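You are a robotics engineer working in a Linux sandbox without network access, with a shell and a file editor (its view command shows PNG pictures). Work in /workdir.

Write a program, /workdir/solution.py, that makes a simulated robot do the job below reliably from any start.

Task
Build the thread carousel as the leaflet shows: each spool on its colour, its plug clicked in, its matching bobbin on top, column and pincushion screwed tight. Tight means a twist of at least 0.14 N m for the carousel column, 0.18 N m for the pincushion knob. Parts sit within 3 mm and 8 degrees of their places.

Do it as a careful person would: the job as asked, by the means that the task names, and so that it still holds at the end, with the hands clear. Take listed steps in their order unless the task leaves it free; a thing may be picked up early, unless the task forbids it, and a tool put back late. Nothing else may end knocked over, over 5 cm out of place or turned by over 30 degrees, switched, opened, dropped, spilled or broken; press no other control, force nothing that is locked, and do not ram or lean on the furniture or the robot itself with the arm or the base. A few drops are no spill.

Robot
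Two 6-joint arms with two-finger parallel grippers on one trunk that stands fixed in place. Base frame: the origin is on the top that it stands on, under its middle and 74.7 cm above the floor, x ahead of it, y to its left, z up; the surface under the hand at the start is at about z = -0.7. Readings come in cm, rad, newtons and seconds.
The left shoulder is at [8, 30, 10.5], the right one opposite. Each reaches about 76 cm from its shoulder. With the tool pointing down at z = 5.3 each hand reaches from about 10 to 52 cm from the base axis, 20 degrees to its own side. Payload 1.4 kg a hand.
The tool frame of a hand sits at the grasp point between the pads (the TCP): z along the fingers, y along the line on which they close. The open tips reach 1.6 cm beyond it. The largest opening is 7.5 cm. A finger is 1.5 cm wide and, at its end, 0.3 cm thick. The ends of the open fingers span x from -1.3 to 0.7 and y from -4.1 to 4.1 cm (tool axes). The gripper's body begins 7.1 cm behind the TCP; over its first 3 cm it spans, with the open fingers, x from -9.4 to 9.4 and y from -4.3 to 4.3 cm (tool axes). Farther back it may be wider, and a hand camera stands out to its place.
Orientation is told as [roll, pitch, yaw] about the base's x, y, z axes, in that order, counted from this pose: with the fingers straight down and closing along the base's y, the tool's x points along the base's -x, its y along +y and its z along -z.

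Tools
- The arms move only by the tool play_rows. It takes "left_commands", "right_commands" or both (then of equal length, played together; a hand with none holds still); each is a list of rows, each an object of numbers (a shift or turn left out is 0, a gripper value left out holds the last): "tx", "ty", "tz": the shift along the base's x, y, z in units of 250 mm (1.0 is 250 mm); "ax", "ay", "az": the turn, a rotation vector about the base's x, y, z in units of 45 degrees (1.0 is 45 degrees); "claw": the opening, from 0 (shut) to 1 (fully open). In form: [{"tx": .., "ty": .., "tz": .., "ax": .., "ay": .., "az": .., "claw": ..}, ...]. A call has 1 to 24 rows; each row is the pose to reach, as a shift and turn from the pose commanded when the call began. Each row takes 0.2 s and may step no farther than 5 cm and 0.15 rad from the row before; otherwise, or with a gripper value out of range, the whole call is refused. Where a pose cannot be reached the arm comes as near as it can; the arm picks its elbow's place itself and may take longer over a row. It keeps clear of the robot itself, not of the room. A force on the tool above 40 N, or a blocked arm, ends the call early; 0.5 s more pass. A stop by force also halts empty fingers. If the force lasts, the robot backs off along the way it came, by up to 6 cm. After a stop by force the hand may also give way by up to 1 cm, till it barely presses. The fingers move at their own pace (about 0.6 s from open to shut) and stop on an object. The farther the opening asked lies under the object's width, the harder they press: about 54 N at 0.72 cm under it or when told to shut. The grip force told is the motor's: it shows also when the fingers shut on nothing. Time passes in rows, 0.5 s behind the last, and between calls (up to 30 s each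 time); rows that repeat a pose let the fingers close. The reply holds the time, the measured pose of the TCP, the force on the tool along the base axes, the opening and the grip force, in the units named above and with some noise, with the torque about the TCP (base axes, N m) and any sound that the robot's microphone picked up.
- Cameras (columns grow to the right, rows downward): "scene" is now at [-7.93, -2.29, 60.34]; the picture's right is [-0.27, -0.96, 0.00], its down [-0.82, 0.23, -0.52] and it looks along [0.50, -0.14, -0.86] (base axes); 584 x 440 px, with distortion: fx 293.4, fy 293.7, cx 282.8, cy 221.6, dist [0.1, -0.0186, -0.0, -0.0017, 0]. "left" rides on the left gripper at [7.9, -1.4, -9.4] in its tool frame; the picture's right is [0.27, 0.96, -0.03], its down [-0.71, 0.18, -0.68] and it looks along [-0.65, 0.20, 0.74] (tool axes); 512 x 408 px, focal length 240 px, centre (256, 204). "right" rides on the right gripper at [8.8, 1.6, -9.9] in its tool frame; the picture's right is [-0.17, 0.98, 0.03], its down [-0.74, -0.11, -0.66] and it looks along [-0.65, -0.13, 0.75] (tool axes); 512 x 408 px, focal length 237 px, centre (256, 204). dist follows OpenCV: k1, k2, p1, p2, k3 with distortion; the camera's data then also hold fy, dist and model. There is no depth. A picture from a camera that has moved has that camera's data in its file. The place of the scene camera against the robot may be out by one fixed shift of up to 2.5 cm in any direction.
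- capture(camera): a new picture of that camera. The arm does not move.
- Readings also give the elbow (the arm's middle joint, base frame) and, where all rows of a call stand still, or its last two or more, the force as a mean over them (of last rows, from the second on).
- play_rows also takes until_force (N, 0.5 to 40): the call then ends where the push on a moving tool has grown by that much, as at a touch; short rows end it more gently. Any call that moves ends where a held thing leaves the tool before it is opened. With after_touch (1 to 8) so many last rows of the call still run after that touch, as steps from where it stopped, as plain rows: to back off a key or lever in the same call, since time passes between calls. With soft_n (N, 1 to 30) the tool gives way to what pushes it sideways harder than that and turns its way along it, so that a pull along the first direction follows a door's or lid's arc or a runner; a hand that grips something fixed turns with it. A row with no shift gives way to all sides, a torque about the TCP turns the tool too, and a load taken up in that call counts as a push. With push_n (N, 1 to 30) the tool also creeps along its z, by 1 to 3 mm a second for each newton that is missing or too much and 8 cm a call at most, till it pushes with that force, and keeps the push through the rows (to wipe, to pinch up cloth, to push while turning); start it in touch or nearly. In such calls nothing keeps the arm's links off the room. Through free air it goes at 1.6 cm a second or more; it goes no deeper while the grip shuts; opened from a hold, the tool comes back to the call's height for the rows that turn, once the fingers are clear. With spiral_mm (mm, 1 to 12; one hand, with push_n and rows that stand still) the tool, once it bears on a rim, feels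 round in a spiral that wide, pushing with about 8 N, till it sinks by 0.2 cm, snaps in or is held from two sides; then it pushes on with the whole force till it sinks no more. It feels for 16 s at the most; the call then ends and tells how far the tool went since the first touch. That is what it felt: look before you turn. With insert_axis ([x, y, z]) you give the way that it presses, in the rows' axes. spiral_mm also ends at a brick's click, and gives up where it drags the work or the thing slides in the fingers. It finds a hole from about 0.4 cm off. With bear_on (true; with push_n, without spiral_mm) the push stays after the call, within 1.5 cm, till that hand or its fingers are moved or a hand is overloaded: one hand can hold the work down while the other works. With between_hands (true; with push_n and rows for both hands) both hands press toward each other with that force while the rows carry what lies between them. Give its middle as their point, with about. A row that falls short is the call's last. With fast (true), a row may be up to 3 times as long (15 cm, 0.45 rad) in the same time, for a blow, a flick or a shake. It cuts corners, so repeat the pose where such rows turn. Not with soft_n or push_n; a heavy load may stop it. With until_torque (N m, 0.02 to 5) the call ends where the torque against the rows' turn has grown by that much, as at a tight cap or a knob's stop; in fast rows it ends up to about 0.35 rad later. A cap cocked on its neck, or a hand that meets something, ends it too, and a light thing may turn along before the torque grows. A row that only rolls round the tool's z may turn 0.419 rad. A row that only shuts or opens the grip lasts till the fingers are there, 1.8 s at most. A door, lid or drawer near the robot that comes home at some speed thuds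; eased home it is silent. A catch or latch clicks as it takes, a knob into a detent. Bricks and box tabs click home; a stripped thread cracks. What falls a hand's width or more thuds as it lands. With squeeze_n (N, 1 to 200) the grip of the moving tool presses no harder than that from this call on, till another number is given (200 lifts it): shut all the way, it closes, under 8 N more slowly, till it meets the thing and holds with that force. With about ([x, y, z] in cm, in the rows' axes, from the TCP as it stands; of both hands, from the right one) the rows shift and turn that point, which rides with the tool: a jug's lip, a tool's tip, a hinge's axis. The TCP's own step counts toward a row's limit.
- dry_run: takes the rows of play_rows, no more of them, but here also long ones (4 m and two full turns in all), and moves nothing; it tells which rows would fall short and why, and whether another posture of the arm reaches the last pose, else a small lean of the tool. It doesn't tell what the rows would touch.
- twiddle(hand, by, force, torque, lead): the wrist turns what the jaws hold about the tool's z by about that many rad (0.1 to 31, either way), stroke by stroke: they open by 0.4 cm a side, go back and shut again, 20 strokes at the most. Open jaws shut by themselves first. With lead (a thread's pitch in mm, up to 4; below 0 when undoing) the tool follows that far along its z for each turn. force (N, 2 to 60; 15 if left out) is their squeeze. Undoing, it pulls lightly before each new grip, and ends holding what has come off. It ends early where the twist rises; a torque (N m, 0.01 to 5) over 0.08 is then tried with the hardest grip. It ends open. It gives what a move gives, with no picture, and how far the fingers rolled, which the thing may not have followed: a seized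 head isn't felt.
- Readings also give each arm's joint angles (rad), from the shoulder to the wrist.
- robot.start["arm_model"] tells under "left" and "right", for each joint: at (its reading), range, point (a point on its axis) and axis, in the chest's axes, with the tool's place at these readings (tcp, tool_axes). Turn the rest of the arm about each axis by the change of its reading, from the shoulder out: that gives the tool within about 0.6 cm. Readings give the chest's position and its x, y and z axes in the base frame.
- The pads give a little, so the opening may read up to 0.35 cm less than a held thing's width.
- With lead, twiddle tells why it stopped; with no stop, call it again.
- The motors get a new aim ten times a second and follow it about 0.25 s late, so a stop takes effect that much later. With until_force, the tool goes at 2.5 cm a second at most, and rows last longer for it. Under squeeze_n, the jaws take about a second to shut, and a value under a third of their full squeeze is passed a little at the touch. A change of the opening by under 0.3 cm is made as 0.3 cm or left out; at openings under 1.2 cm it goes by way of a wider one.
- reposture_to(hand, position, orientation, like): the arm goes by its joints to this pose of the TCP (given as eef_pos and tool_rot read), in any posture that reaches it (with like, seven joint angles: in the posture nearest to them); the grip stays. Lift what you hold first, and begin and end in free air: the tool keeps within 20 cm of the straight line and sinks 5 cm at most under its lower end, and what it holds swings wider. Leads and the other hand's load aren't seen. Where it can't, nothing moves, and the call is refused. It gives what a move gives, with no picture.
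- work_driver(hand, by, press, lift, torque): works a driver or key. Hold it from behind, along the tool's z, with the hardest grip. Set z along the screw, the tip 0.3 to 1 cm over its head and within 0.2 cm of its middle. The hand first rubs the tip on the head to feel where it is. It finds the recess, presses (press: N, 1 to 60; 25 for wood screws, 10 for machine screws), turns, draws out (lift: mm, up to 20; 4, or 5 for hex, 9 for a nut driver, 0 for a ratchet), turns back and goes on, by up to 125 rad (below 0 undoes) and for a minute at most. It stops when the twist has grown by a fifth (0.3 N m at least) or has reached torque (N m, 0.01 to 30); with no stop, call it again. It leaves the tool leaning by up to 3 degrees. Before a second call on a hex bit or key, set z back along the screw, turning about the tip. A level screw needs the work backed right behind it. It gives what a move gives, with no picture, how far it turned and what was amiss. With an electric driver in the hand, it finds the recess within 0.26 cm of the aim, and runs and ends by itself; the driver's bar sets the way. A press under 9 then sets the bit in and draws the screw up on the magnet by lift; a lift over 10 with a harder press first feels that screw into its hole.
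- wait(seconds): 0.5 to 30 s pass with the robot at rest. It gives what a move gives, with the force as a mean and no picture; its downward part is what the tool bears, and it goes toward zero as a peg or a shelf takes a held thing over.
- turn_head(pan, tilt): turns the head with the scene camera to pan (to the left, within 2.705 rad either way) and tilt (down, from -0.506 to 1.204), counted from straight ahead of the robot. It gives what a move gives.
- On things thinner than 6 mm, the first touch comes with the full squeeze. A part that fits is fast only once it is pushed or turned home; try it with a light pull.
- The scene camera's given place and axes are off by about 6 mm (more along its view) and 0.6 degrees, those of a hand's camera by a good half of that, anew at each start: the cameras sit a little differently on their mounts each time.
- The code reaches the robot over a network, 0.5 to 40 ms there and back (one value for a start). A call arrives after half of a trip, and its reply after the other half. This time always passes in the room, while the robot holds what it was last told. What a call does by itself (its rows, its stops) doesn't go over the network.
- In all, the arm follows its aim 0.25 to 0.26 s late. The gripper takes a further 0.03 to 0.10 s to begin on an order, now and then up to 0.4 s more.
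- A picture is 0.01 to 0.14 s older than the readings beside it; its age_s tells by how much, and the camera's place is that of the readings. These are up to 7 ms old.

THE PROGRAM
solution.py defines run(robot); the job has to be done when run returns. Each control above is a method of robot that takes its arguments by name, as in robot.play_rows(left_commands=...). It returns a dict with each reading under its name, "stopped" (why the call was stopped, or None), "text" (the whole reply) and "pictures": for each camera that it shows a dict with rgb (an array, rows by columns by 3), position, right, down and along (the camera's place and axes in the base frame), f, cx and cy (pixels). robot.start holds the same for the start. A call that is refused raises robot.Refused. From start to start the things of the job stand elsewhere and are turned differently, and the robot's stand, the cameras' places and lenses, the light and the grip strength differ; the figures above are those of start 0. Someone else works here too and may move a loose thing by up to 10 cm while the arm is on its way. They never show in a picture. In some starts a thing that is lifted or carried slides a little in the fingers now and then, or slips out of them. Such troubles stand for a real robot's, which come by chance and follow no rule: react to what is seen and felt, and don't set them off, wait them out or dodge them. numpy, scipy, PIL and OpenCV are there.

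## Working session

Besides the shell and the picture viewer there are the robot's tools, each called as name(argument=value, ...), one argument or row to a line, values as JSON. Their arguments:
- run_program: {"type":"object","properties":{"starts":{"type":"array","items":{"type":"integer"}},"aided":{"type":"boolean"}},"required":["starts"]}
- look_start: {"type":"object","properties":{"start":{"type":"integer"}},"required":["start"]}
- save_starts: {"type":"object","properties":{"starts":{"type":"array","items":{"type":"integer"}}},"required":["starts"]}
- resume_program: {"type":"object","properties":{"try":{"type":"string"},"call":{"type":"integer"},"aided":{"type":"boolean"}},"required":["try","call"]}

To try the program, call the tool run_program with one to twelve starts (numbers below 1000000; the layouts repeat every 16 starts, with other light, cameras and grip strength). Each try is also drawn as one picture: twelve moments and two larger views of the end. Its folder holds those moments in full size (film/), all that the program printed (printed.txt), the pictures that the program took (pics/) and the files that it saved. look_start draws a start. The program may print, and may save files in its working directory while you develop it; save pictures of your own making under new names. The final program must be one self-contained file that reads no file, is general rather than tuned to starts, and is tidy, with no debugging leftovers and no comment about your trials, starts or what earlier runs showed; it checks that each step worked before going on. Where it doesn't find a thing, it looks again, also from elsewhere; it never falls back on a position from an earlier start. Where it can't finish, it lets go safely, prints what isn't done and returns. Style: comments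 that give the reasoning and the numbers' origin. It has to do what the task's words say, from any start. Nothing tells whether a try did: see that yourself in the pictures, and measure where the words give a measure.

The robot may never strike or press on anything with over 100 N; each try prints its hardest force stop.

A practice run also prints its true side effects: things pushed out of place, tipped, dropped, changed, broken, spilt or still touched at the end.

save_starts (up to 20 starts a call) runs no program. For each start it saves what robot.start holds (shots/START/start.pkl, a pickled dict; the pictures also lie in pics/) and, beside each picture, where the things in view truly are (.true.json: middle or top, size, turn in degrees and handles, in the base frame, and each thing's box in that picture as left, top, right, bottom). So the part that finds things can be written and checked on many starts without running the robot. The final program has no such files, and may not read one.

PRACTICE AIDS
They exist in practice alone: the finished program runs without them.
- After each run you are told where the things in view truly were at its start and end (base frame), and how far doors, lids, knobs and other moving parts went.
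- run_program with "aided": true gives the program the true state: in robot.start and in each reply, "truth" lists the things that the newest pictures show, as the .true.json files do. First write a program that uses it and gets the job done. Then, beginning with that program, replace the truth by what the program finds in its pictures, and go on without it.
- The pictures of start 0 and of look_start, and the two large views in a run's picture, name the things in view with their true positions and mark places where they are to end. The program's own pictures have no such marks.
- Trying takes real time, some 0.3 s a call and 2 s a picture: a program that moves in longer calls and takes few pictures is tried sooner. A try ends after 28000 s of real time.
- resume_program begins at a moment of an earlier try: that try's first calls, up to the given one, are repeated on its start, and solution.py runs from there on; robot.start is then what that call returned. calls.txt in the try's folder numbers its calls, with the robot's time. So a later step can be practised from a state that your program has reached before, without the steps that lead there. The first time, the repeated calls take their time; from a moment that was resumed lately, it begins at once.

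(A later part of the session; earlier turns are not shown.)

run_program(
  starts=[77,45,75,80,81,82,83,84,85,86,87,88],
  aided=true,
)

```text
start 77: the program ran to its end; ended at 639 s after 384 calls; force stops 0; side effects: none; picture: runs/033_start77/film.png
truly, at the start (base frame, cm): carousel base middle [39.1, -9.4, 1.5], turned -10.0 degrees; red silk spool middle [25.7, -0.7, 1.5], turned 77.0 degrees; red silk bobbin middle [37.7, 30.3, -0.1], turned 77.0 degrees; yellow silk spool middle [37.0, 8.7, 1.5], turned -128.0 degrees; yellow silk bobbin middle [19.7, 5.2, -0.1], turned -125.0 degrees; green silk spool middle [42.1, 24.0, 1.5], turned -129.0 degrees; green silk bobbin middle [42.7, 36.9, -0.1], turned -140.0 degrees; blue silk spool middle [19.8, 19.5, 1.5], turned 86.0 degrees; blue silk bobbin middle [30.1, 19.3, -0.1], turned 74.0 degrees; quilting thimble middle [14.5, 1.8, 0.4], turned 67.0 degrees; bobbin plug middle [46.0, -27.1, 0.1], turned -53.0 degrees; bobbin plug middle [44.8, -31.6, 0.1], turned -42.0 degrees; bobbin plug middle [14.3, -6.6, 0.1], turned -73.0 degrees; bobbin plug middle [13.0, -28.9, 0.1], turned -137.0 degrees; carousel column middle [13.6, -13.5, 0.8], turned -7.0 degrees; pincushion knob middle [17.6, -22.2, 1.7], turned -2.0 degrees
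truly, at the end (base frame, cm): carousel base middle [39.1, -9.4, 1.5], turned -10.0 degrees; red silk spool middle [44.0, -12.1, 3.5], turned 29.0 degrees; yellow silk spool middle [43.1, -5.6, 3.5], turned 82.0 degrees; yellow silk bobbin middle [19.7, 5.2, -0.1], turned -125.0 degrees; green silk spool middle [36.7, -4.4, 3.5], turned -174.0 degrees; blue silk spool middle [33.6, -10.2, 3.5], turned 70.0 degrees; blue silk bobbin middle [30.1, 19.3, -0.1], turned 74.0 degrees; quilting thimble middle [14.5, 1.8, 0.4], turned 67.0 degrees; brass dish middle [29.2, -50.4, 0.0], turned 49.0 degrees; bobbin plug middle [46.1, -26.9, 0.1], turned -54.0 degrees; bobbin plug middle [44.6, -28.8, 0.1], turned 172.0 degrees; bobbin plug middle [44.0, -12.1, 6.2], turned -86.0 degrees; bobbin plug middle [13.0, -28.9, 0.1], turned -137.0 degrees; carousel column middle [39.1, -9.4, 6.4], turned 118.0 degrees; pincushion knob middle [17.6, -22.2, 1.7], turned -2.0 degrees; plug block middle [32.7, -28.3, 0.3], turned -142.0 degrees
Setback: the column slipped out of the fingers.
Setback: the plug is not where it was.
Setback: the plug is not where it was.
Setback: the right arm stopped: row 4 (row 4: the arm would meet the robot's body; short by 0.5 cm and 0.052 rad).
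Setback: the right arm stopped: row 1 (row 1: the arm would meet the robot's body; short by 0.7 cm and 0.0 rad).
Setback: the right arm stopped: row 1 (row 1: the arm would meet the robot's body; short by 0.9 cm and 0.0 rad).
Setback: the right arm stopped: row 1 (row 1: the arm would meet the robot's body; short by 0.9 cm and 0.0 rad).
Setback: the right arm stopped: row 1 (row 1: the arm would meet the robot's body; short by 0.9 cm and 0.0 rad).
Setback: the right arm stopped: row 1 (row 1: the arm would meet the robot's body; short by 0.9 cm and 0.0 rad).
Setback: the right arm stopped: row 1 (row 1: the arm would meet the robot's body; short by 0.9 cm and 0.0 rad).
Stopped: the right arm stopped: row 1 (row 1: the arm would meet the robot's body; short by 1.0 cm and 0.0 rad).
Not done: yellow plug, green plug, blue plug, red bobbin, yellow bobbin, green bobbin, blue bobbin, thimble, dish, knob.
real 576 in calls 421 cpu 60 calls 384

start 45: the program ran to its end; ended at 1960 s after 1143 calls; force stops 0; side effects: none; picture: runs/033_start45/film.png
truly, at the start (base frame, cm): carousel base middle [39.1, -9.4, 1.5], turned -10.0 degrees; red silk spool middle [25.7, -0.7, 1.5], turned 77.0 degrees; red silk bobbin middle [37.7, 30.3, -0.1], turned 77.0 degrees; yellow silk spool middle [37.0, 8.7, 1.5], turned -128.0 degrees; yellow silk bobbin middle [19.7, 5.2, -0.1], turned -125.0 degrees; green silk spool middle [42.1, 24.0, 1.5], turned -129.0 degrees; green silk bobbin middle [42.7, 36.9, -0.1], turned -140.0 degrees; blue silk spool middle [19.8, 19.5, 1.5], turned 86.0 degrees; blue silk bobbin middle [30.1, 19.3, -0.1], turned 74.0 degrees; quilting thimble middle [14.5, 1.8, 0.4], turned 67.0 degrees; brass dish middle [29.2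, -50.4, 0.0], turned 49.0 degrees; bobbin plug middle [46.0, -27.1, 0.1], turned -53.0 degrees; bobbin plug middle [44.8, -31.6, 0.1], turned -42.0 degrees; bobbin plug middle [14.3, -6.6, 0.1], turned -73.0 degrees; bobbin plug middle [13.0, -28.9, 0.1], turned -137.0 degrees; carousel column middle [13.6, -13.5, 0.8], turned -7.0 degrees
truly, at the end (base frame, cm): carousel base middle [39.0, -9.4, 1.5], turned -11.0 degrees; red silk spool middle [44.0, -12.1, 3.5], turned 38.0 degrees; red silk bobbin middle [44.0, -12.1, 7.4], turned 32.0 degrees; yellow silk spool middle [43.2, -5.6, 3.5], turned 115.0 degrees; yellow silk bobbin middle [43.3, -5.6, 7.4], turned -171.0 degrees; green silk spool middle [36.7, -4.4, 3.5], turned -174.0 degrees; green silk bobbin middle [36.7, -4.4, 7.4], turned 145.0 degrees; blue silk spool middle [33.5, -10.1, 3.5], turned 86.0 degrees; blue silk bobbin middle [33.5, -10.1, 7.4], turned 28.0 degrees; quilting thimble middle [38.0, -14.8, 2.4], turned 67.0 degrees; brass dish middle [39.1, -9.4, 10.8], turned 138.0 degrees; bobbin plug middle [36.7, -4.4, 6.2], turned 122.0 degrees; bobbin plug middle [44.0, -12.1, 6.2], turned -79.0 degrees; bobbin plug middle [33.5, -10.1, 6.2], turned 161.0 degrees; bobbin plug middle [43.2, -5.6, 6.2], turned 116.0 degrees; carousel column middle [39.0, -9.4, 6.4], turned -151.0 degrees
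Setback: the plug has turned too far in the fingers.
Setback: the yellow spool does not show in its place.
Setback: the yellow spool is not on its post.
Setback: the yellow plug sits 1 mm too high.
The carousel is built.
real 2299 in calls 1939 cpu 215 calls 1143

start 75: the program ran to its end; ended at 1596 s after 918 calls; force stops 0; side effects: none; picture: runs/033_start75/film.png
truly, at the start (base frame, cm): carousel base middle [24.0, -8.5, 1.6], turned -108.0 degrees; red silk spool middle [8.5, 7.9, 1.6], turned -86.0 degrees; red silk bobbin middle [39.6, 24.2, 0.0], turned 66.0 degrees; yellow silk spool middle [40.3, -1.2, 1.6], turned 82.0 degrees; yellow silk bobbin middle [30.1, 14.9, 0.0], turned -64.0 degrees; green silk spool middle [43.6, -12.6, 1.6], turned 73.0 degrees; green silk bobbin middle [41.5, 8.8, 0.0], turned 117.0 degrees; blue silk spool middle [67.8, -34.1, 1.6], turned 2.0 degrees; blue silk bobbin middle [21.5, 6.3, 0.0], turned -9.0 degrees; quilting thimble middle [29.0, -30.6, 0.5], turned -12.0 degrees; brass dish middle [49.8, -38.4, 0.1], turned -98.0 degrees; bobbin plug middle [26.2, -52.7, 0.2], turned 177.0 degrees; bobbin plug middle [39.4, -25.7, 0.2], turned 46.0 degrees; bobbin plug middle [17.5, -27.5, 0.2], turned 157.0 degrees; bobbin plug middle [46.7, -46.2, 0.2], turned 85.0 degrees; carousel column middle [48.4, -32.1, 0.9], turned -148.0 degrees
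truly, at the end (base frame, cm): carousel base middle [24.0, -8.5, 1.6], turned -108.0 degrees; red silk spool middle [20.8, -13.1, 3.6], turned -114.0 degrees; red silk bobbin middle [20.8, -13.1, 7.5], turned -24.0 degrees; yellow silk spool middle [27.3, -13.1, 3.6], turned 161.0 degrees; yellow silk bobbin middle [27.3, -13.1, 7.5], turned -50.0 degrees; green silk spool middle [29.4, -6.8, 3.6], turned 73.0 degrees; green silk bobbin middle [29.4, -6.9, 7.5], turned 88.0 degrees; blue silk spool middle [24.0, -3.0, 3.6], turned -15.0 degrees; blue silk bobbin middle [23.9, -3.0, 7.5], turned -10.0 degrees; quilting thimble middle [18.7, -6.9, 2.5], turned -132.0 degrees; brass dish middle [24.0, -8.5, 10.9], turned 22.0 degrees; bobbin plug middle [24.0, -3.0, 6.3], turned 177.0 degrees; bobbin plug middle [27.3, -13.1, 6.3], turned -74.0 degrees; bobbin plug middle [29.4, -6.8, 6.3], turned 42.0 degrees; bobbin plug middle [20.8, -13.1, 6.3], turned -54.0 degrees; carousel column middle [24.0, -8.5, 6.5], turned -52.0 degrees
Setback: the blue spool is not where it was.
Setback: the blue spool has been moved.
Setback: the plug is not where it was.
Setback: the plug is not where it was.
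Setback: the plug is not where it was.
The carousel is built.
real 1955 in calls 1624 cpu 196 calls 918

start 80: the program ran to its end; ended at 1369 s after 781 calls; force stops 0; side effects: none; picture: runs/033_start80/film.png
truly, at the start (base frame, cm): carousel base middle [34.3, -12.4, 1.5], turned -102.0 degrees; red silk spool middle [13.9, 4.4, 1.5], turned -87.0 degrees; red silk bobbin middle [38.8, 5.6, -0.1], turned 90.0 degrees; yellow silk spool middle [46.8, 2.6, 1.5], turned 5.0 degrees; yellow silk bobbin middle [35.9, 13.2, -0.1], turned -75.0 degrees; green silk spool middle [50.2, 17.2, 1.5], turned 178.0 degrees; green silk bobbin middle [39.3, 22.6, -0.1], turned 83.0 degrees; blue silk spool middle [26.5, 2.1, 1.5], turned -72.0 degrees; blue silk bobbin middle [39.6, 0.5, -0.1], turned -71.0 degrees; quilting thimble middle [51.4, -1.0, 0.4], turned -148.0 degrees; brass dish middle [40.6, -38.0, 0.0], turned -169.0 degrees; bobbin plug middle [46.8, -27.1, 0.1], turned -158.0 degrees; bobbin plug middle [18.1, -17.7, 0.1], turned -97.0 degrees; bobbin plug middle [20.0, -30.3, 0.1], turned -177.0 degrees; bobbin plug middle [51.7, -48.9, 0.1], turned -72.0 degrees; carousel column middle [39.1, -26.7, 0.8], turned -71.0 degrees
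truly, at the end (base frame, cm): carousel base middle [34.3, -12.4, 1.5], turned -102.0 degrees; red silk spool middle [31.5, -17.1, 3.5], turned -105.0 degrees; red silk bobbin middle [31.5, -17.1, 7.4], turned 90.0 degrees; yellow silk spool middle [38.1, -16.5, 3.5], turned 109.0 degrees; yellow silk bobbin middle [38.1, -16.5, 7.4], turned -90.0 degrees; green silk spool middle [39.5, -10.1, 3.5], turned 11.0 degrees; green silk bobbin middle [39.5, -10.1, 7.4], turned 9.0 degrees; blue silk spool middle [33.8, -6.7, 3.5], turned -72.0 degrees; blue silk bobbin middle [33.8, -6.7, 7.4], turned -26.0 degrees; quilting thimble middle [28.9, -11.2, 2.4], turned -163.0 degrees; brass dish middle [34.4, -12.3, 10.8], turned -139.0 degrees; bobbin plug middle [31.5, -17.1, 6.3], turned 180.0 degrees; bobbin plug middle [39.5, -10.1, 6.2], turned 75.0 degrees; bobbin plug middle [33.8, -6.7, 6.2], turned 146.0 degrees; bobbin plug middle [38.1, -16.5, 6.2], turned -77.0 degrees; carousel column middle [34.3, -12.4, 6.5], turned 6.0 degrees
Setback: the column slipped out of the fingers.
The carousel is built.
real 1683 in calls 1460 cpu 103 calls 781

start 81: the program ran to its end; ended at 1354 s after 764 calls; force stops 0; side effects: none; picture: runs/033_start81/film.png
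truly, at the start (base frame, cm): carousel base middle [20.8, 0.5, 1.7], turned 94.0 degrees; red silk spool middle [25.8, -24.0, 1.7], turned 80.0 degrees; red silk bobbin middle [46.5, 24.8, 0.1], turned 88.0 degrees; yellow silk spool middle [46.4, 0.3, 1.7], turned 123.0 degrees; yellow silk bobbin middle [31.4, 19.0, 0.1], turned 93.0 degrees; green silk spool middle [36.5, 17.2, 1.7], turned 38.0 degrees; green silk bobbin middle [45.4, 30.6, 0.1], turned 168.0 degrees; blue silk spool middle [26.6, 24.4, 1.7], turned -141.0 degrees; blue silk bobbin middle [35.0, 24.8, 0.1], turned -129.0 degrees; quilting thimble middle [37.2, -7.1, 0.6], turned 171.0 degrees; brass dish middle [14.1, -16.3, 0.2], turned 80.0 degrees; bobbin plug middle [33.0, -40.4, 0.3], turned -43.0 degrees; bobbin plug middle [48.1, -15.6, 0.3], turned -164.0 degrees; bobbin plug middle [45.2, -10.8, 0.3], turned -121.0 degrees; bobbin plug middle [46.7, -36.4, 0.3], turned -59.0 degrees; carousel column middle [43.8, -27.5, 1.0], turned -146.0 degrees
truly, at the end (base frame, cm): carousel base middle [20.8, 0.5, 1.7], turned 94.0 degrees; red silk spool middle [22.1, 6.0, 3.7], turned 125.0 degrees; red silk bobbin middle [22.1, 5.9, 7.6], turned 28.0 degrees; yellow silk spool middle [16.0, 3.4, 3.7], turned 123.0 degrees; yellow silk bobbin middle [16.0, 3.3, 7.6], turned 78.0 degrees; green silk spool middle [16.4, -3.2, 3.7], turned -49.0 degrees; green silk bobbin middle [16.5, -3.2, 7.6], turned 63.0 degrees; blue silk spool middle [22.9, -4.8, 3.7], turned 175.0 degrees; blue silk bobbin middle [22.9, -4.7, 7.6], turned -178.0 degrees; quilting thimble middle [26.4, 0.9, 2.6], turned 82.0 degrees; brass dish middle [20.8, 0.5, 11.0], turned 125.0 degrees; bobbin plug middle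 [16.0, 3.4, 6.5], turned 156.0 degrees; bobbin plug middle [16.4, -3.2, 6.4], turned -73.0 degrees; bobbin plug middle [22.1, 6.0, 6.4], turned 34.0 degrees; bobbin plug middle [22.9, -4.8, 6.4], turned 49.0 degrees; carousel column middle [20.8, 0.5, 6.7], turned -51.0 degrees
The carousel is built.
real 1610 in calls 1391 cpu 99 calls 764

start 82: the program ran to its end; ended at 1405 s after 825 calls; force stops 0; side effects: none; picture: runs/033_start82/film.png
truly, at the start (base frame, cm): carousel base middle [42.2, 18.3, 1.8], turned -107.0 degrees; red silk spool middle [24.4, 29.1, 1.8], turned 133.0 degrees; red silk bobbin middle [44.7, 40.4, 0.2], turned -110.0 degrees; yellow silk spool middle [43.5, -22.1, 1.8], turned 33.0 degrees; yellow silk bobbin middle [16.1, 27.4, 0.2], turned 119.0 degrees; green silk spool middle [31.3, 56.1, 1.8], turned -55.0 degrees; green silk bobbin middle [17.8, 21.3, 0.2], turned 47.0 degrees; blue silk spool middle [38.7, 43.7, 1.8], turned -31.0 degrees; blue silk bobbin middle [37.3, 39.1, 0.2], turned 7.0 degrees; quilting thimble middle [28.9, 22.4, 0.7], turned -126.0 degrees; brass dish middle [47.2, 1.1, 0.3], turned -147.0 degrees; bobbin plug middle [15.3, -4.7, 0.4], turned 157.0 degrees; bobbin plug middle [25.5, -1.2, 0.4], turned -129.0 degrees; bobbin plug middle [52.8, -9.0, 0.4], turned -56.0 degrees; bobbin plug middle [29.7, -4.1, 0.4], turned -175.0 degrees; carousel column middle [15.8, 12.2, 1.1], turned -54.0 degrees
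truly, at the end (base frame, cm): carousel base middle [42.2, 18.3, 1.8], turned -107.0 degrees; red silk spool middle [39.1, 13.8, 3.8], turned 14.0 degrees; red silk bobbin middle [39.1, 13.8, 7.7], turned -141.0 degrees; yellow silk spool middle [45.6, 13.9, 3.8], turned 122.0 degrees; yellow silk bobbin middle [45.7, 13.9, 7.7], turned -47.0 degrees; green silk spool middle [47.6, 20.1, 3.8], turned -54.0 degrees; blue silk spool middle [42.2, 23.9, 3.8], turned -151.0 degrees; blue silk bobbin middle [42.2, 23.9, 7.7], turned -8.0 degrees; quilting thimble middle [37.0, 20.0, 2.7], turned -126.0 degrees; brass dish middle [42.2, 18.3, 11.1], turned -131.0 degrees; bobbin plug middle [42.2, 23.9, 6.5], turned 127.0 degrees; carousel column middle [42.2, 18.3, 6.7], turned -130.0 degrees; pincushion knob middle [42.2, 18.3, 13.2], turned 94.0 degrees; plug block middle [38.2, -5.2, 0.6], turned -69.0 degrees; leaflet middle [67.8, 18.5, 12.8], turned -90.0 degrees
The carousel is built.
real 1849 in calls 1609 cpu 108 calls 825

start 83: the program ran to its end; ended at 1549 s after 839 calls; force stops 0; side effects: none; picture: runs/033_start83/film.png
truly, at the start (base frame, cm): carousel base middle [34.8, 1.0, 1.9], turned -100.0 degrees; red silk spool middle [40.1, 13.0, 2.0], turned 145.0 degrees; red silk bobbin middle [39.7, 28.0, 0.3], turned -157.0 degrees; yellow silk spool middle [35.7, 33.9, 2.0], turned -101.0 degrees; yellow silk bobbin middle [57.4, 24.1, 0.3], turned 153.0 degrees; green silk spool middle [33.1, 15.3, 2.0], turned 161.0 degrees; green silk bobbin middle [45.6, 21.7, 0.3], turned -158.0 degrees; blue silk spool middle [30.2, 36.2, 2.0], turned 152.0 degrees; blue silk bobbin middle [26.3, 18.0, 0.3], turned 136.0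 degrees; quilting thimble middle [22.0, -5.2, 0.8], turned -128.0 degrees; brass dish middle [42.7, -35.7, 0.4], turned 148.0 degrees; bobbin plug middle [47.0, -27.7, 0.6], turned -53.0 degrees; bobbin plug middle [23.3, 13.0, 0.6], turned 109.0 degrees; bobbin plug middle [45.9, -8.8, 0.6], turned -148.0 degrees; bobbin plug middle [10.9, -19.6, 0.6], turned -148.0 degrees; carousel column middle [19.7, -15.2, 1.3], turned -88.0 degrees
truly, at the end (base frame, cm): carousel base middle [34.8, 1.0, 1.9], turned -100.0 degrees; red silk spool middle [32.2, -3.9, 4.0], turned 85.0 degrees; red silk bobbin middle [32.3, -4.0, 7.8], turned -172.0 degrees; yellow silk spool middle [38.6, -3.0, 4.0], turned -116.0 degrees; yellow silk bobbin middle [38.6, -3.0, 7.8], turned 153.0 degrees; green silk spool middle [39.8, 3.4, 4.0], turned 161.0 degrees; green silk bobbin middle [39.9, 3.4, 7.8], turned 142.0 degrees; blue silk spool middle [34.0, 6.5, 4.0], turned 48.0 degrees; blue silk bobbin middle [34.1, 6.5, 7.8], turned 76.0 degrees; quilting thimble middle [29.3, 1.9, 2.8], turned -68.0 degrees; brass dish middle [34.7, 1.0, 11.2], turned -153.0 degrees; bobbin plug middle [32.2, -3.9, 6.7], turned 152.0 degrees; bobbin plug middle [39.8, 3.4, 6.7], turned 60.0 degrees; bobbin plug middle [38.6, -3.0, 6.7], turned -114.0 degrees; bobbin plug middle [34.0, 6.5, 6.7], turned 75.0 degrees; carousel column middle [34.8, 1.0, 6.9], turned 156.0 degrees
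Setback: the yellow plug sits 7 mm too high.
Setback: the right arm stopped: row 4 (row 4: the arm would meet the robot's body; short by 0.5 cm and 0.035 rad).
Setback: the right arm stopped: row 3 (row 3: the arm would meet the robot's body; short by 0.8 cm and 0.035 rad).
Setback: the right arm stopped: row 2 (row 2: the arm would meet the robot's body; short by 0.8 cm and 0.0 rad).
Setback: the right arm stopped: row 2 (row 2: the arm would meet the robot's body; short by 0.6 cm and 0.0 rad).
Setback: the right arm stopped: stopped in row 1 (right hand): the arm was blocked (arm near the robot's body); the commanded pose is now the measured one.
The carousel is built.
real 1905 in calls 1590 cpu 178 calls 839

start 84: the program ran to its end; ended at 1404 s after 807 calls; force stops 0; side effects: none; picture: runs/033_start84/film.png
truly, at the start (base frame, cm): carousel base middle [31.1, -4.9, 2.0], turned -109.0 degrees; red silk spool middle [14.9, 9.1, 2.0], turned -36.0 degrees; red silk bobbin middle [38.0, 33.3, 0.3], turned 157.0 degrees; yellow silk spool middle [29.7, 33.6, 2.0], turned 16.0 degrees; yellow silk bobbin middle [27.1, -16.6, 0.3], turned -14.0 degrees; green silk spool middle [15.4, -27.9, 2.0], turned -28.0 degrees; green silk bobbin middle [27.2, 8.3, 0.3], turned -10.0 degrees; blue silk spool middle [34.4, 13.5, 2.0], turned 153.0 degrees; blue silk bobbin middle [54.2, 25.2, 0.3], turned -83.0 degrees; quilting thimble middle [44.4, -35.2, 0.8], turned -168.0 degrees; brass dish middle [18.7, -15.6, 0.5], turned 18.0 degrees; bobbin plug middle [47.3, -28.6, 0.6], turned 24.0 degrees; bobbin plug middle [39.2, -19.6, 0.6], turned -158.0 degrees; bobbin plug middle [23.0, -28.8, 0.6], turned -52.0 degrees; bobbin plug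 middle [19.1, 2.2, 0.6], turned 172.0 degrees; carousel column middle [44.9, -6.4, 1.3], turned 131.0 degrees
truly, at the end (base frame, cm): carousel base middle [31.1, -4.9, 2.0], turned -109.0 degrees; red silk spool middle [27.8, -9.3, 4.0], turned -51.0 degrees; red silk bobbin middle [27.8, -9.3, 7.9], turned 112.0 degrees; yellow silk spool middle [34.3, -9.4, 4.0], turned -27.0 degrees; yellow silk bobbin middle [34.4, -9.4, 7.9], turned 1.0 degrees; green silk spool middle [36.6, -3.3, 4.0], turned -43.0 degrees; green silk bobbin middle [36.6, -3.2, 7.8], turned -84.0 degrees; blue silk spool middle [31.3, 0.7, 4.0], turned 79.0 degrees; blue silk bobbin middle [31.4, 0.7, 7.8], turned -143.0 degrees; quilting thimble middle [25.9, -3.1, 2.8], turned 87.0 degrees; brass dish middle [31.2, -4.9, 11.3], turned 62.0 degrees; bobbin plug middle [31.3, 0.7, 6.7], turned 49.0 degrees; bobbin plug middle [34.3, -9.4, 6.7], turned -65.0 degrees; bobbin plug middle [36.6, -3.3, 6.7], turned -71.0 degrees; bobbin plug middle [27.8, -9.3, 6.8], turned 156.0 degrees; carousel column middle [31.1, -4.9, 6.9], turned 58.0 degrees
The carousel is built.
real 1758 in calls 1552 cpu 92 calls 807

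start 85: the program ran to its end; ended at 1405 s after 821 calls; force stops 0; side effects: none; picture: runs/033_start85/film.png
truly, at the start (base frame, cm): carousel base middle [35.2, -3.8, 1.3], turned -83.0 degrees; red silk bobbin middle [22.0, 0.1, -0.3], turned 127.0 degrees; yellow silk spool middle [49.9, -15.0, 1.4], turned 157.0 degrees; yellow silk bobbin middle [48.0, 3.0, -0.3], turned 167.0 degrees; green silk spool middle [19.3, 22.3, 1.4], turned 89.0 degrees; green silk bobbin middle [17.1, 25.9, -0.3], turned 81.0 degrees; blue silk spool middle [36.8, 18.4, 1.4], turned -7.0 degrees; blue silk bobbin middle [32.0, 7.7, -0.3], turned 37.0 degrees; quilting thimble middle [40.2, -34.0, 0.2], turned 128.0 degrees; brass dish middle [58.4, -36.2, -0.2], turned -117.0 degrees; bobbin plug middle [31.9, -18.4, -0.1], turned 46.0 degrees; bobbin plug middle [40.4, -27.8, -0.1], turned -128.0 degrees; bobbin plug middle [46.4, -22.0, -0.1], turned -11.0 degrees; bobbin plug middle [15.5, -24.6, -0.1], turned 82.0 degrees; carousel column middle [11.7, -3.6, 0.6], turned 169.0 degrees; pincushion knob middle [41.7, 25.9, 1.6], turned 155.0 degrees
truly, at the end (base frame, cm): carousel base middle [35.1, -3.7, 1.3], turned -85.0 degrees; red silk spool middle [33.9, -9.2, 3.4], turned -58.0 degrees; red silk bobbin middle [33.9, -9.2, 7.2], turned 125.0 degrees; yellow silk spool middle [39.9, -6.6, 3.4], turned 111.0 degrees; yellow silk bobbin middle [40.0, -6.6, 7.2], turned -134.0 degrees; green silk spool middle [39.3, -0.1, 3.4], turned -122.0 degrees; green silk bobbin middle [39.3, -0.1, 7.2], turned 125.0 degrees; blue silk spool middle [32.9, 1.4, 3.4], turned -57.0 degrees; blue silk bobbin middle [32.9, 1.4, 7.2], turned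 51.0 degrees; quilting thimble middle [29.6, -4.3, 2.2], turned 142.0 degrees; brass dish middle [35.1, -3.7, 10.6], turned -73.0 degrees; bobbin plug middle [32.9, 1.4, 6.1], turned -170.0 degrees; bobbin plug middle [39.3, -0.1, 6.1], turned 77.0 degrees; bobbin plug middle [39.9, -6.6, 6.1], turned -93.0 degrees; bobbin plug middle [33.9, -9.2, 6.1], turned -77.0 degrees; carousel column middle [35.1, -3.7, 6.3], turned -76.0 degrees
The carousel is built.
real 1747 in calls 1523 cpu 107 calls 821

start 86: the program ran to its end; ended at 1364 s after 794 calls; force stops 0; side effects: none; picture: runs/033_start86/film.png
truly, at the start (base frame, cm): carousel base middle [36.7, 15.2, 2.1], turned -107.0 degrees; red silk bobbin middle [26.1, 28.8, 0.5], turned 95.0 degrees; yellow silk spool middle [48.3, 8.1, 2.1], turned 29.0 degrees; yellow silk bobbin middle [45.7, 37.7, 0.5], turned 52.0 degrees; green silk bobbin middle [16.0, 20.4, 0.5], turned -160.0 degrees; blue silk spool middle [47.4, -2.8, 2.1], turned -119.0 degrees; blue silk bobbin middle [48.4, 27.2, 0.5], turned 103.0 degrees; quilting thimble middle [30.3, -3.2, 1.0], turned -21.0 degrees; brass dish middle [38.4, -32.3, 0.6], turned -21.0 degrees; bobbin plug middle [45.8, -14.4, 0.7], turned 129.0 degrees; bobbin plug middle [42.4, -21.5, 0.7], turned -122.0 degrees; bobbin plug middle [34.6, 1.5, 0.7], turned 176.0 degrees; bobbin plug middle [24.0, 1.5, 0.7], turned -154.0 degrees; carousel column middle [15.7, -4.9, 1.4], turned -54.0 degrees; pincushion knob middle [32.8, 44.8, 2.3], turned -146.0 degrees; plug block middle [36.7, -11.6, 0.9], turned -97.0 degrees
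truly, at the end (base frame, cm): carousel base middle [36.7, 15.2, 2.1], turned -108.0 degrees; red silk spool middle [33.4, 10.6, 4.1], turned 46.0 degrees; red silk bobbin middle [33.5, 10.6, 8.0], turned 52.0 degrees; yellow silk spool middle [40.0, 10.6, 4.1], turned 20.0 degrees; yellow silk bobbin middle [40.1, 10.6, 8.0], turned 7.0 degrees; green silk spool middle [42.0, 16.9, 4.1], turned -90.0 degrees; green silk bobbin middle [42.0, 16.8, 8.0], turned -130.0 degrees; blue silk spool middle [36.7, 20.8, 4.1], turned -163.0 degrees; blue silk bobbin middle [36.7, 20.8, 8.0], turned 119.0 degrees; quilting thimble middle [31.4, 16.8, 3.0], turned 9.0 degrees; brass dish middle [36.7, 15.2, 11.4], turned 54.0 degrees; bobbin plug middle [40.0, 10.6, 6.9], turned -65.0 degrees; bobbin plug middle [36.7, 20.8, 6.8], turned 50.0 degrees; bobbin plug middle [33.4, 10.6, 6.8], turned -142.0 degrees; bobbin plug middle [42.0, 16.9, 6.8], turned 87.0 degrees; carousel column middle [36.7, 15.2, 7.1], turned -56.0 degrees
Setback: the plug is not where it was.
The carousel is built.
real 1705 in calls 1482 cpu 99 calls 794

start 87: the program ran to its end; ended at 1571 s after 891 calls; force stops 0; side effects: none; picture: runs/033_start87/film.png
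truly, at the start (base frame, cm): carousel base middle [37.1, -0.4, 2.2], turned -87.0 degrees; red silk spool middle [27.8, 17.3, 2.2], turned -39.0 degrees; red silk bobbin middle [31.4, 25.9, 0.6], turned 20.0 degrees; yellow silk spool middle [40.5, 31.6, 2.2], turned -40.0 degrees; yellow silk bobbin middle [34.3, 36.8, 0.6], turned -119.0 degrees; green silk spool middle [43.8, 18.3, 2.2], turned -88.0 degrees; green silk bobbin middle [19.6, 15.2, 0.6], turned 157.0 degrees; blue silk spool middle [14.4, -23.9, 2.2], turned 101.0 degrees; blue silk bobbin middle [43.0, 12.1, 0.6], turned 13.0 degrees; quilting thimble middle [37.7, 22.3, 1.0], turned -139.0 degrees; brass dish middle [28.2, -12.6, 0.7], turned -119.0 degrees; bobbin plug middle [26.4, -23.3, 0.8], turned -104.0 degrees; bobbin plug middle [18.6, -12.1, 0.8], turned 56.0 degrees; bobbin plug middle [43.3, -19.4, 0.8], turned 166.0 degrees; bobbin plug middle [50.7, -25.9, 0.8], turned -168.0 degrees; carousel column middle [28.0, -33.8, 1.5], turned 101.0 degrees
truly, at the end (base frame, cm): carousel base middle [37.1, -0.4, 2.2], turned -87.0 degrees; red silk spool middle [35.7, -5.8, 4.2], turned -84.0 degrees; red silk bobbin middle [35.7, -5.8, 8.1], turned -40.0 degrees; yellow silk spool middle [41.8, -3.6, 4.2], turned -51.0 degrees; yellow silk bobbin middle [41.8, -3.6, 8.1], turned 151.0 degrees; green silk spool middle [41.5, 3.1, 4.2], turned -69.0 degrees; green silk bobbin middle [41.6, 3.1, 8.1], turned 142.0 degrees; blue silk spool middle [35.2, 4.8, 4.2], turned -111.0 degrees; blue silk bobbin middle [35.2, 4.7, 8.1], turned -17.0 degrees; quilting thimble middle [31.6, -0.7, 3.0], turned -4.0 degrees; brass dish middle [37.1, -0.4, 11.5], turned -149.0 degrees; bobbin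 plug middle [35.2, 4.8, 6.9], turned -99.0 degrees; bobbin plug middle [41.8, -3.6, 6.9], turned -82.0 degrees; bobbin plug middle [35.7, -5.8, 6.9], turned -72.0 degrees; bobbin plug middle [41.5, 3.1, 6.9], turned 71.0 degrees; carousel column middle [37.1, -0.4, 7.1], turned -3.0 degrees
Setback: the column is not where it was.
The carousel is built.
real 1912 in calls 1669 cpu 116 calls 891

start 88: the program ran to its end; ended at 1454 s after 839 calls; force stops 0; side effects: none; picture: runs/033_start88/film.png
truly, at the start (base frame, cm): carousel base middle [40.1, -13.5, 2.0], turned -70.0 degrees; red silk spool middle [35.3, 7.0, 2.1], turned -26.0 degrees; red silk bobbin middle [45.8, 13.6, 0.4], turned -114.0 degrees; yellow silk spool middle [33.6, 13.4, 2.1], turned 74.0 degrees; yellow silk bobbin middle [34.4, -3.0, 0.4], turned -26.0 degrees; green silk spool middle [46.7, 7.5, 2.1], turned 86.0 degrees; green silk bobbin middle [35.4, 27.4, 0.4], turned 116.0 degrees; blue silk spool middle [20.6, 21.1, 2.1], turned 180.0 degrees; blue silk bobbin middle [14.4, 8.2, 0.4], turned 114.0 degrees; quilting thimble middle [23.3, -19.4, 0.9], turned -60.0 degrees; brass dish middle [39.1, -43.5, 0.5], turned 108.0 degrees; bobbin plug middle [34.6, -29.1, 0.7], turned -144.0 degrees; bobbin plug middle [59.5, -36.2, 0.7], turned 26.0 degrees; bobbin plug middle [27.9, -25.5, 0.7], turned -66.0 degrees; bobbin plug middle [19.7, -27.8, 0.7], turned 138.0 degrees; carousel column middle [55.1, -25.6, 1.4], turned 40.0 degrees
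truly, at the end (base frame, cm): carousel base middle [40.1, -13.5, 2.0], turned -70.0 degrees; red silk spool middle [40.3, -19.0, 4.1], turned -8.0 degrees; red silk bobbin middle [40.3, -19.0, 7.9], turned 141.0 degrees; yellow silk spool middle [45.5, -15.0, 4.1], turned -1.0 degrees; yellow silk bobbin middle [45.5, -14.9, 7.9], turned -87.0 degrees; green silk spool middle [43.3, -8.8, 4.1], turned -16.0 degrees; green silk bobbin middle [43.3, -8.8, 7.9], turned 85.0 degrees; blue silk spool middle [36.6, -9.0, 4.1], turned -136.0 degrees; blue silk bobbin middle [36.6, -9.0, 7.9], turned 66.0 degrees; quilting thimble middle [34.8, -15.3, 2.9], turned -45.0 degrees; brass dish middle [40.1, -13.5, 11.3], turned 138.0 degrees; bobbin plug middle [45.5, -15.0, 6.8], turned -99.0 degrees; bobbin plug middle [40.3, -19.0, 6.8], turned -54.0 degrees; bobbin plug middle [36.6, -9.0, 6.8], turned 159.0 degrees; bobbin plug middle [43.3, -8.8, 6.8], turned 129.0 degrees; carousel column middle [40.1, -13.5, 7.0], turned 126.0 degrees
Setback: the yellow spool has been moved.
The carousel is built.
real 1810 in calls 1565 cpu 111 calls 839
```

```bash
cd /workdir && W=150 dev/n 033_start77 'carousel|grip |align|sighted|turned|tighten|dry_run' | tail -36 | head -26; echo; dev/s 033_start83 | grep -v align | cut -c1-150
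```

```text
[306 524s] at grasp [-.05 -.06 .01]
[307 525s] gap 1.64 57.1
[319 543s] follow plug .894 [-.09 .01 -.] 1.757 True
[319 543s] plan plug 2.614 right 1.161 1.453 60.0 .0 None
[323 549s] follow plug .697 [-.06 -.08 -.] .436 True
[325 553s] follow plug .506 [-.06 -.07 -.] .707 True
[326 556s] at grasp [-.09 -.06 .08]
[327 557s] gap 1.61 57.0
[338 576s] lower 0 [.09 -.3 .51] 1.0 [-.6, .5, 8.5]
[341 580s] press .873 right
[346 586s] height red plug .829 .61
[349 592s] push 12 .39 [-3.5, -1.3, 9.1] [.05 -.05 -.17] []
[350 592s] reply play_rows None {'heard': 'snap'}
[350 594s] push 17 .39 [-4.5, -2.1, 11.2] [.02 -.02 -.65] ['snap']
[354 598s] height red plug .774 .013
[354 598s] CHECKPOINT 354 yellow plug
[360 606s] follow plug .65 [.03 -.08 -.] 1.409 True
[360 606s] plan plug 5.949 right 2.531 1.736 121.617 .285 [20.82 -6.07 .94]
[370 624s] follow plug .708 [-.23 .06 -.] 2.779 True
[371 624s] reply play_rows None {'right hand out of reach, approached as far as the arm can': "row 4 (row 4: the arm would meet the robot's body; shor
[371 625s] SETBACK the right arm stopped: row 4 (row 4: the arm would meet the robot's body; short by .5 cm and .052 rad)
[372 625s] reply play_rows None {'right hand out of reach, approached as far as the arm can': "row 1 (row 1: the arm would meet the robot's body; shor
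[372 626s] SETBACK the right arm stopped: row 1 (row 1: the arm would meet the robot's body; short by .7 cm and .0 rad)
[373 626s] reply play_rows None {'right hand out of reach, approached as far as the arm can': "row 1 (row 1: the arm would meet the robot's body; shor
[373 627s] SETBACK the right arm stopped: row 1 (row 1: the arm would meet the robot's body; short by .9 cm and .0 rad)
[374 627s] reply play_rows None {'right hand out of reach, approached as far as the arm can': "row 1 (row 1: the arm would meet the robot's body; shor

== 033_start83
286 plan plug 6.10 right 1.61 .54 90.0 .0 [27.64 -39.66 .94] 
308 plan plug 4.18 right 1.31 2.87 -55.0 .0 None 
318 UNSETTLED [.09 -.32 .4] @yellow plug
318 at grasp [-.18 -.33 .39] @yellow plug
328 UNSETTLED [-.13 -.14 -.52] @yellow plug
347 push 27 .43 [-.1, .5, 24.1] [-.29 -.43 -.46] [] 
348 push 32 .43 [-.4, -.5, 27.7] [-.36 -.45 -.73] [] 
349 push 37 .43 [.3, -.1, 34.8] [-.32 -.55 -.78] [] 
350 push 42 .43 [-1.5, -2.1, 35.2] [-.38 -.63 -.85] [] 
361 SETBACK the yellow plug sits 7 mm too high 
371 push 27 .43 [-2.3, -2.0, 22.9] [-.26 -.25 -.69] [] 
372 push 32 .43 [-2.5, -1.8, 24.8] [-.32 -.52 -1.32] ['snap'] 
380 plan plug 4.55 right 2.03 .70 96.6 .02 [9.57 12.02 .94] 
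386 reply play_rows None {'right hand out of reach, approached as far as the arm can': "row 4 (row 4: the arm would meet the robot's b @green plug
386 SETBACK the right arm stopped: row 4 (row 4: the arm would meet the robot's body; short by .5 cm and .03 rad) 
440 plan plug 4.45 right 2.00 .89 96.50 .01 [18.95 10.59 .94] 
446 reply play_rows None {'right hand out of reach, approached as far as the arm can': "row 3 (row 3: the arm would meet the robot's b @blue plug
446 SETBACK the right arm stopped: row 3 (row 3: the arm would meet the robot's body; short by .8 cm and .03 rad) 
453 plan plug 5.00 right 1.87 1.00 103.97 -.14 [15.48 13.04 .94] 
459 reply play_rows None {'right hand out of reach, approached as far as the arm can': "row 2 (row 2: the arm would meet the robot's b @blue plug
459 SETBACK the right arm stopped: row 2 (row 2: the arm would meet the robot's body; short by .8 cm and .0 rad) 
466 plan plug 6.91 right 2.20 1.28 106.67 .02 [9.57 12.02 .94] 
472 reply play_rows None {'right hand out of reach, approached as far as the arm can': "row 2 (row 2: the arm would meet the robot's b @blue plug
472 SETBACK the right arm stopped: row 2 (row 2: the arm would meet the robot's body; short by .6 cm and .0 rad) 
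477 reply play_rows stopped in row 1 (right hand): the arm was blocked (arm near the robot's body); the commanded pose is now the meas @blue plug
477 SETBACK the right arm stopped: stopped in row 1 (right hand): the arm was blocked (arm near the robot's body); the commanded pose  
479 reply play_rows None {'stops so far': 1} @blue plug
480 reply play_rows None {'stops so far': 1} @blue plug
481 plan plug 5.73 right 2.85 1.3 126.72 .02 [20.08 -13.57 .94] 
482 reply play_rows None {'stops so far': 1} @blue plug
485 reply play_rows None {'stops so far': 1} @blue plug
486 reply play_rows None {'stops so far': 1} @blue plug
488 reply play_rows None {'stops so far': 1} @blue plug
490 reply play_rows None {'stops so far': 1} @blue plug
491 reply play_rows None {'stops so far': 1} @blue plug
492 reply play_rows None {'stops so far': 1} @blue plug
494 reply play_rows None {'stops so far': 1} @blue plug
495 reply play_rows None {'stops so far': 1} @blue plug
497 reply play_rows None {'stops so far': 1} @blue plug
498 reply play_rows None {'stops so far': 1} @blue plug
499 reply play_rows None {'stops so far': 1} @blue plug
500 reply play_rows None {'stops so far': 1} @blue plug
502 reply play_rows None {'stops so far': 1} @blue plug
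503 reply play_rows None {'stops so far': 1} @blue plug
506 reply play_rows None {'stops so far': 1} @blue plug
508 reply play_rows None {'stops so far': 1} @blue plug
509 reply play_rows None {'stops so far': 1} @blue plug
510 reply play_rows None {'stops so far': 1} @blue plug
512 reply play_rows None {'stops so far': 1} @blue plug
513 reply play_rows None {'stops so far': 1} @blue plug
515 reply play_rows None {'stops so far': 1} @blue plug
516 reply play_rows None {'stops so far': 1} @blue plug
517 reply play_rows None {'stops so far': 1} @blue plug
520 reply play_rows None {'stops so far': 1} @blue plug
521 reply play_rows None {'stops so far': 1} @blue plug
523 reply play_rows None {'stops so far': 1} @blue plug
525 reply play_rows None {'stops so far': 1} @blue plug
526 reply play_rows None {'stops so far': 1} @blue plug
527 reply play_rows None {'stops so far': 1} @blue plug
528 reply play_rows None {'stops so far': 1} @blue plug
529 reply play_rows None {'stops so far': 1} @blue plug
530 reply play_rows None {'stops so far': 1} @blue plug
532 reply play_rows None {'stops so far': 1} @blue plug
534 reply play_rows None {'stops so far': 1} @blue plug
535 reply play_rows None {'stops so far': 1} @blue plug
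536 reply play_rows None {'stops so far': 1} @blue plug
538 reply play_rows None {'stops so far': 1} @blue plug
539 reply play_rows None {'stops so far': 1} @blue plug
540 reply play_rows None {'stops so far': 1} @blue plug
544 reply play_rows None {'stops so far': 1} @red bobbin
545 reply play_rows None {'stops so far': 1} @red bobbin
547 reply play_rows None {'stops so far': 1} @red bobbin
549 reply play_rows None {'stops so far': 1} @red bobbin
550 reply play_rows None {'stops so far': 1} @red bobbin
551 reply play_rows None {'stops so far': 1} @red bobbin
553 reply play_rows None {'stops so far': 1} @red bobbin
555 reply play_rows None {'stops so far': 1} @red bobbin
557 reply play_rows None {'stops so far': 1} @red bobbin
558 reply play_rows None {'stops so far': 1} @red bobbin
559 reply play_rows None {'stops so far': 1} @red bobbin
560 reply play_rows None {'stops so far': 1} @red bobbin
563 reply play_rows None {'stops so far': 1} @yellow bobbin
565 reply play_rows None {'stops so far': 1} @yellow bobbin
566 reply play_rows None {'stops so far': 1} @yellow bobbin
567 reply play_rows None {'stops so far': 1} @yellow bobbin
569 reply play_rows None {'stops so far': 1} @yellow bobbin
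570 reply play_rows None {'stops so far': 1} @yellow bobbin
571 reply play_rows None {'stops so far': 1} @yellow bobbin
573 reply play_rows None {'stops so far': 1} @yellow bobbin
575 reply play_rows None {'stops so far': 1} @yellow bobbin
576 reply play_rows None {'stops so far': 1} @yellow bobbin
578 reply play_rows None {'stops so far': 1} @yellow bobbin
579 reply play_rows None {'stops so far': 1} @yellow bobbin
580 reply play_rows None {'stops so far': 1} @yellow bobbin
581 reply play_rows None {'stops so far': 1} @yellow bobbin
585 reply play_rows None {'stops so far': 1} @green bobbin
587 reply play_rows None {'stops so far': 1} @green bobbin
589 reply play_rows None {'stops so far': 1} @green bobbin
590 reply play_rows None {'stops so far': 1} @green bobbin
591 reply play_rows None {'stops so far': 1} @green bobbin
592 reply play_rows None {'stops so far': 1} @green bobbin
594 reply play_rows None {'stops so far': 1} @green bobbin
596 reply play_rows None {'stops so far': 1} @green bobbin
598 reply play_rows None {'stops so far': 1} @green bobbin
599 reply play_rows None {'stops so far': 1} @green bobbin
601 reply play_rows None {'stops so far': 1} @green bobbin
603 reply play_rows None {'stops so far': 1} @green bobbin
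604 reply play_rows None {'stops so far': 1} @green bobbin
605 reply play_rows None {'stops so far': 1} @green bobbin
606 reply play_rows None {'stops so far': 1} @green bobbin
610 reply play_rows None {'stops so far': 1} @blue bobbin
612 reply play_rows None {'stops so far': 1} @blue bobbin
614 reply play_rows None {'stops so far': 1} @blue bobbin
615 reply play_rows None {'stops so far': 1} @blue bobbin
616 reply play_rows None {'stops so far': 1} @blue bobbin
618 reply play_rows None {'stops so far': 1} @blue bobbin
620 reply play_rows None {'stops so far': 1} @blue bobbin
622 reply play_rows None {'stops so far': 1} @blue bobbin
623 reply play_rows None {'stops so far': 1} @blue bobbin
624 reply play_rows None {'stops so far': 1} @blue bobbin
625 reply play_rows None {'stops so far': 1} @blue bobbin
627 reply play_rows None {'stops so far': 1} @thimble
630 reply play_rows None {'stops so far': 1} @thimble
632 reply play_rows None {'stops so far': 1} @thimble
634 reply play_rows None {'stops so far': 1} @thimble
635 reply play_rows None {'stops so far': 1} @thimble
636 reply play_rows None {'stops so far': 1} @thimble
638 reply play_rows None {'stops so far': 1} @thimble
640 reply play_rows None {'stops so far': 1} @thimble
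641 reply play_rows None {'stops so far': 1} @thimble
643 reply play_rows None {'stops so far': 1} @thimble
645 reply play_rows None {'stops so far': 1} @thimble
646 reply play_rows None {'stops so far': 1} @thimble
647 reply play_rows None {'stops so far': 1} @thimble
648 reply play_rows None {'stops so far': 1} @thimble
653 reply play_rows None {'stops so far': 1} @dish
655 reply play_rows None {'stops so far': 1} @dish
657 reply play_rows None {'stops so far': 1} @dish
659 reply play_rows None {'stops so far': 1} @dish
660 reply play_rows None {'stops so far': 1} @dish
661 reply play_rows None {'stops so far': 1} @dish
663 reply play_rows None {'stops so far': 1} @dish
665 reply play_rows None {'stops so far': 1} @dish
667 reply play_rows None {'stops so far': 1} @dish
669 reply play_rows None {'stops so far': 1} @dish
670 reply play_rows None {'stops so far': 1} @dish
671 reply play_rows None {'stops so far': 1} @dish
672 reply play_rows None {'stops so far': 1} @dish
674 reply play_rows None {'stops so far': 1} @knob
676 reply play_rows None {'stops so far': 1} @knob
678 reply play_rows None {'stops so far': 1} @knob
680 reply play_rows None {'stops so far': 1} @knob
681 reply play_rows None {'stops so far': 1} @knob
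682 reply play_rows None {'stops so far': 1} @knob
684 reply play_rows None {'stops so far': 1} @knob
686 reply play_rows None {'stops so far': 1} @knob
688 reply play_rows None {'stops so far': 1} @knob
690 reply play_rows None {'stops so far': 1} @knob
691 reply play_rows None {'stops so far': 1} @knob
692 reply play_rows None {'stops so far': 1} @knob
696 reply play_rows None {'stops so far': 1} @knob
698 reply play_rows None {'stops so far': 1} @knob
699 reply play_rows None {'stops so far': 1} @knob
701 reply play_rows None {'stops so far': 1} @knob
702 reply play_rows None {'stops so far': 1} @knob
704 reply play_rows None {'stops so far': 1} @knob
705 reply play_rows None {'stops so far': 1} @knob
706 reply play_rows None {'stops so far': 1} @knob
707 reply play_rows None {'stops so far': 1} @knob
708 reply play_rows None {'stops so far': 1} @knob
709 reply play_rows None {'stops so far': 1} @knob
710 reply play_rows None {'stops so far': 1} @knob
711 reply play_rows None {'stops so far': 1} @knob
712 reply play_rows None {'stops so far': 1} @knob
713 reply play_rows None {'stops so far': 1} @knob
714 reply play_rows None {'stops so far': 1} @knob
715 reply play_rows None {'stops so far': 1} @knob
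716 reply play_rows None {'stops so far': 1} @knob
717 reply play_rows None {'stops so far': 1} @knob
718 reply play_rows None {'stops so far': 1} @knob
720 reply play_rows None {'stops so far': 1} @knob
721 reply play_rows None {'stops so far': 1} @knob
722 reply play_rows None {'stops so far': 1} @knob
723 reply play_rows None {'stops so far': 1} @knob
724 reply play_rows None {'stops so far': 1} @knob
725 reply play_rows None {'stops so far': 1} @knob
726 reply play_rows None {'stops so far': 1} @knob
727 reply play_rows None {'stops so far': 1} @knob
728 reply play_rows None {'stops so far': 1} @knob
729 reply play_rows None {'stops so far': 1} @knob
730 reply play_rows None {'stops so far': 1} @knob
731 reply play_rows None {'stops so far': 1} @knob
732 reply play_rows None {'stops so far': 1} @knob
733 reply play_rows None {'stops so far': 1} @knob
734 reply play_rows None {'stops so far': 1} @knob
736 reply play_rows None {'stops so far': 1} @knob
737 reply play_rows None {'stops so far': 1} @knob
738 reply play_rows None {'stops so far': 1} @knob
739 reply play_rows None {'stops so far': 1} @knob
740 reply play_rows None {'stops so far': 1} @knob
741 reply play_rows None {'stops so far': 1} @knob
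742 reply play_rows None {'stops so far': 1} @knob
743 reply play_rows None {'stops so far': 1} @knob
744 reply play_rows None {'stops so far': 1} @knob
745 reply play_rows None {'stops so far': 1} @knob
746 reply play_rows None {'stops so far': 1} @knob
747 reply play_rows None {'stops so far': 1} @knob
748 reply play_rows None {'stops so far': 1} @knob
749 reply play_rows None {'stops so far': 1} @knob
750 reply play_rows None {'stops so far': 1} @knob
751 reply play_rows None {'stops so far': 1} @knob
752 reply play_rows None {'stops so far': 1} @knob
754 reply play_rows None {'stops so far': 1} @knob
755 reply play_rows None {'stops so far': 1} @knob
756 reply play_rows None {'stops so far': 1} @knob
757 reply play_rows None {'stops so far': 1} @knob
758 reply play_rows None {'stops so far': 1} @knob
759 reply play_rows None {'stops so far': 1} @knob
760 reply play_rows None {'stops so far': 1} @knob
761 reply play_rows None {'stops so far': 1} @knob
762 reply play_rows None {'stops so far': 1} @knob
763 reply play_rows None {'stops so far': 1} @knob
764 reply play_rows None {'stops so far': 1} @knob
765 reply play_rows None {'stops so far': 1} @knob
766 reply play_rows None {'stops so far': 1} @knob
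767 reply play_rows None {'stops so far': 1} @knob
768 reply play_rows None {'stops so far': 1} @knob
770 reply play_rows None {'stops so far': 1} @knob
771 reply play_rows None {'stops so far': 1} @knob
772 reply play_rows None {'stops so far': 1} @knob
773 reply play_rows None {'stops so far': 1} @knob
774 reply play_rows None {'stops so far': 1} @knob
775 reply play_rows None {'stops so far': 1} @knob
776 reply play_rows None {'stops so far': 1} @knob
777 reply play_rows None {'stops so far': 1} @knob
778 reply play_rows None {'stops so far': 1} @knob
779 reply play_rows None {'stops so far': 1} @knob
780 reply play_rows None {'stops so far': 1} @knob
781 reply play_rows None {'stops so far': 1} @knob
782 reply play_rows None {'stops so far': 1} @knob
783 reply play_rows None {'stops so far': 1} @knob
784 reply play_rows None {'stops so far': 1} @knob
786 reply play_rows None {'stops so far': 1} @knob
787 reply play_rows None {'stops so far': 1} @knob
788 reply play_rows None {'stops so far': 1} @knob
789 reply play_rows None {'stops so far': 1} @knob
790 reply play_rows None {'stops so far': 1} @knob
791 reply play_rows None {'stops so far': 1} @knob
792 reply play_rows None {'stops so far': 1} @knob
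793 reply play_rows None {'stops so far': 1} @knob
794 reply play_rows None {'stops so far': 1} @knob
795 reply play_rows None {'stops so far': 1} @knob
796 reply play_rows None {'stops so far': 1} @knob
797 reply play_rows None {'stops so far': 1} @knob
798 reply play_rows None {'stops so far': 1} @knob
799 reply play_rows None {'stops so far': 1} @knob
800 reply play_rows None {'stops so far': 1} @knob
801 reply play_rows None {'stops so far': 1} @knob
802 reply play_rows None {'stops so far': 1} @knob
803 reply play_rows None {'stops so far': 1} @knob
804 reply play_rows None {'stops so far': 1} @knob
805 reply play_rows None {'stops so far': 1} @knob
806 reply play_rows None {'stops so far': 1} @knob
807 reply play_rows None {'stops so far': 1} @knob
808 reply play_rows None {'stops so far': 1} @knob
810 reply play_rows None {'stops so far': 1} @knob
811 reply play_rows None {'stops so far': 1} @knob
813 reply play_rows None {'stops so far': 1} @knob
814 reply play_rows None {'stops so far': 1} @knob
815 reply play_rows None {'stops so far': 1} @knob
816 reply play_rows None {'stops so far': 1} @knob
817 reply play_rows None {'stops so far': 1} @knob
818 reply play_rows None {'stops so far': 1} @knob
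822 reply play_rows None {'stops so far': 1} @knob
823 reply play_rows None {'stops so far': 1} @knob
824 reply play_rows None {'stops so far': 1} @knob
825 height yellow bobbin .0 -.0 
827 reply play_rows None {'stops so far': 1} @knob
829 reply play_rows None {'stops so far': 1} @knob
830 reply play_rows None {'stops so far': 1} @knob
831 reply play_rows None {'stops so far': 1} @knob
832 height green bobbin .0 -.0 
834 reply play_rows None {'stops so far': 1} @knob
836 reply play_rows None {'stops so far': 1} @knob
839 reply play_rows None {'stops so far': 1} @knob
```

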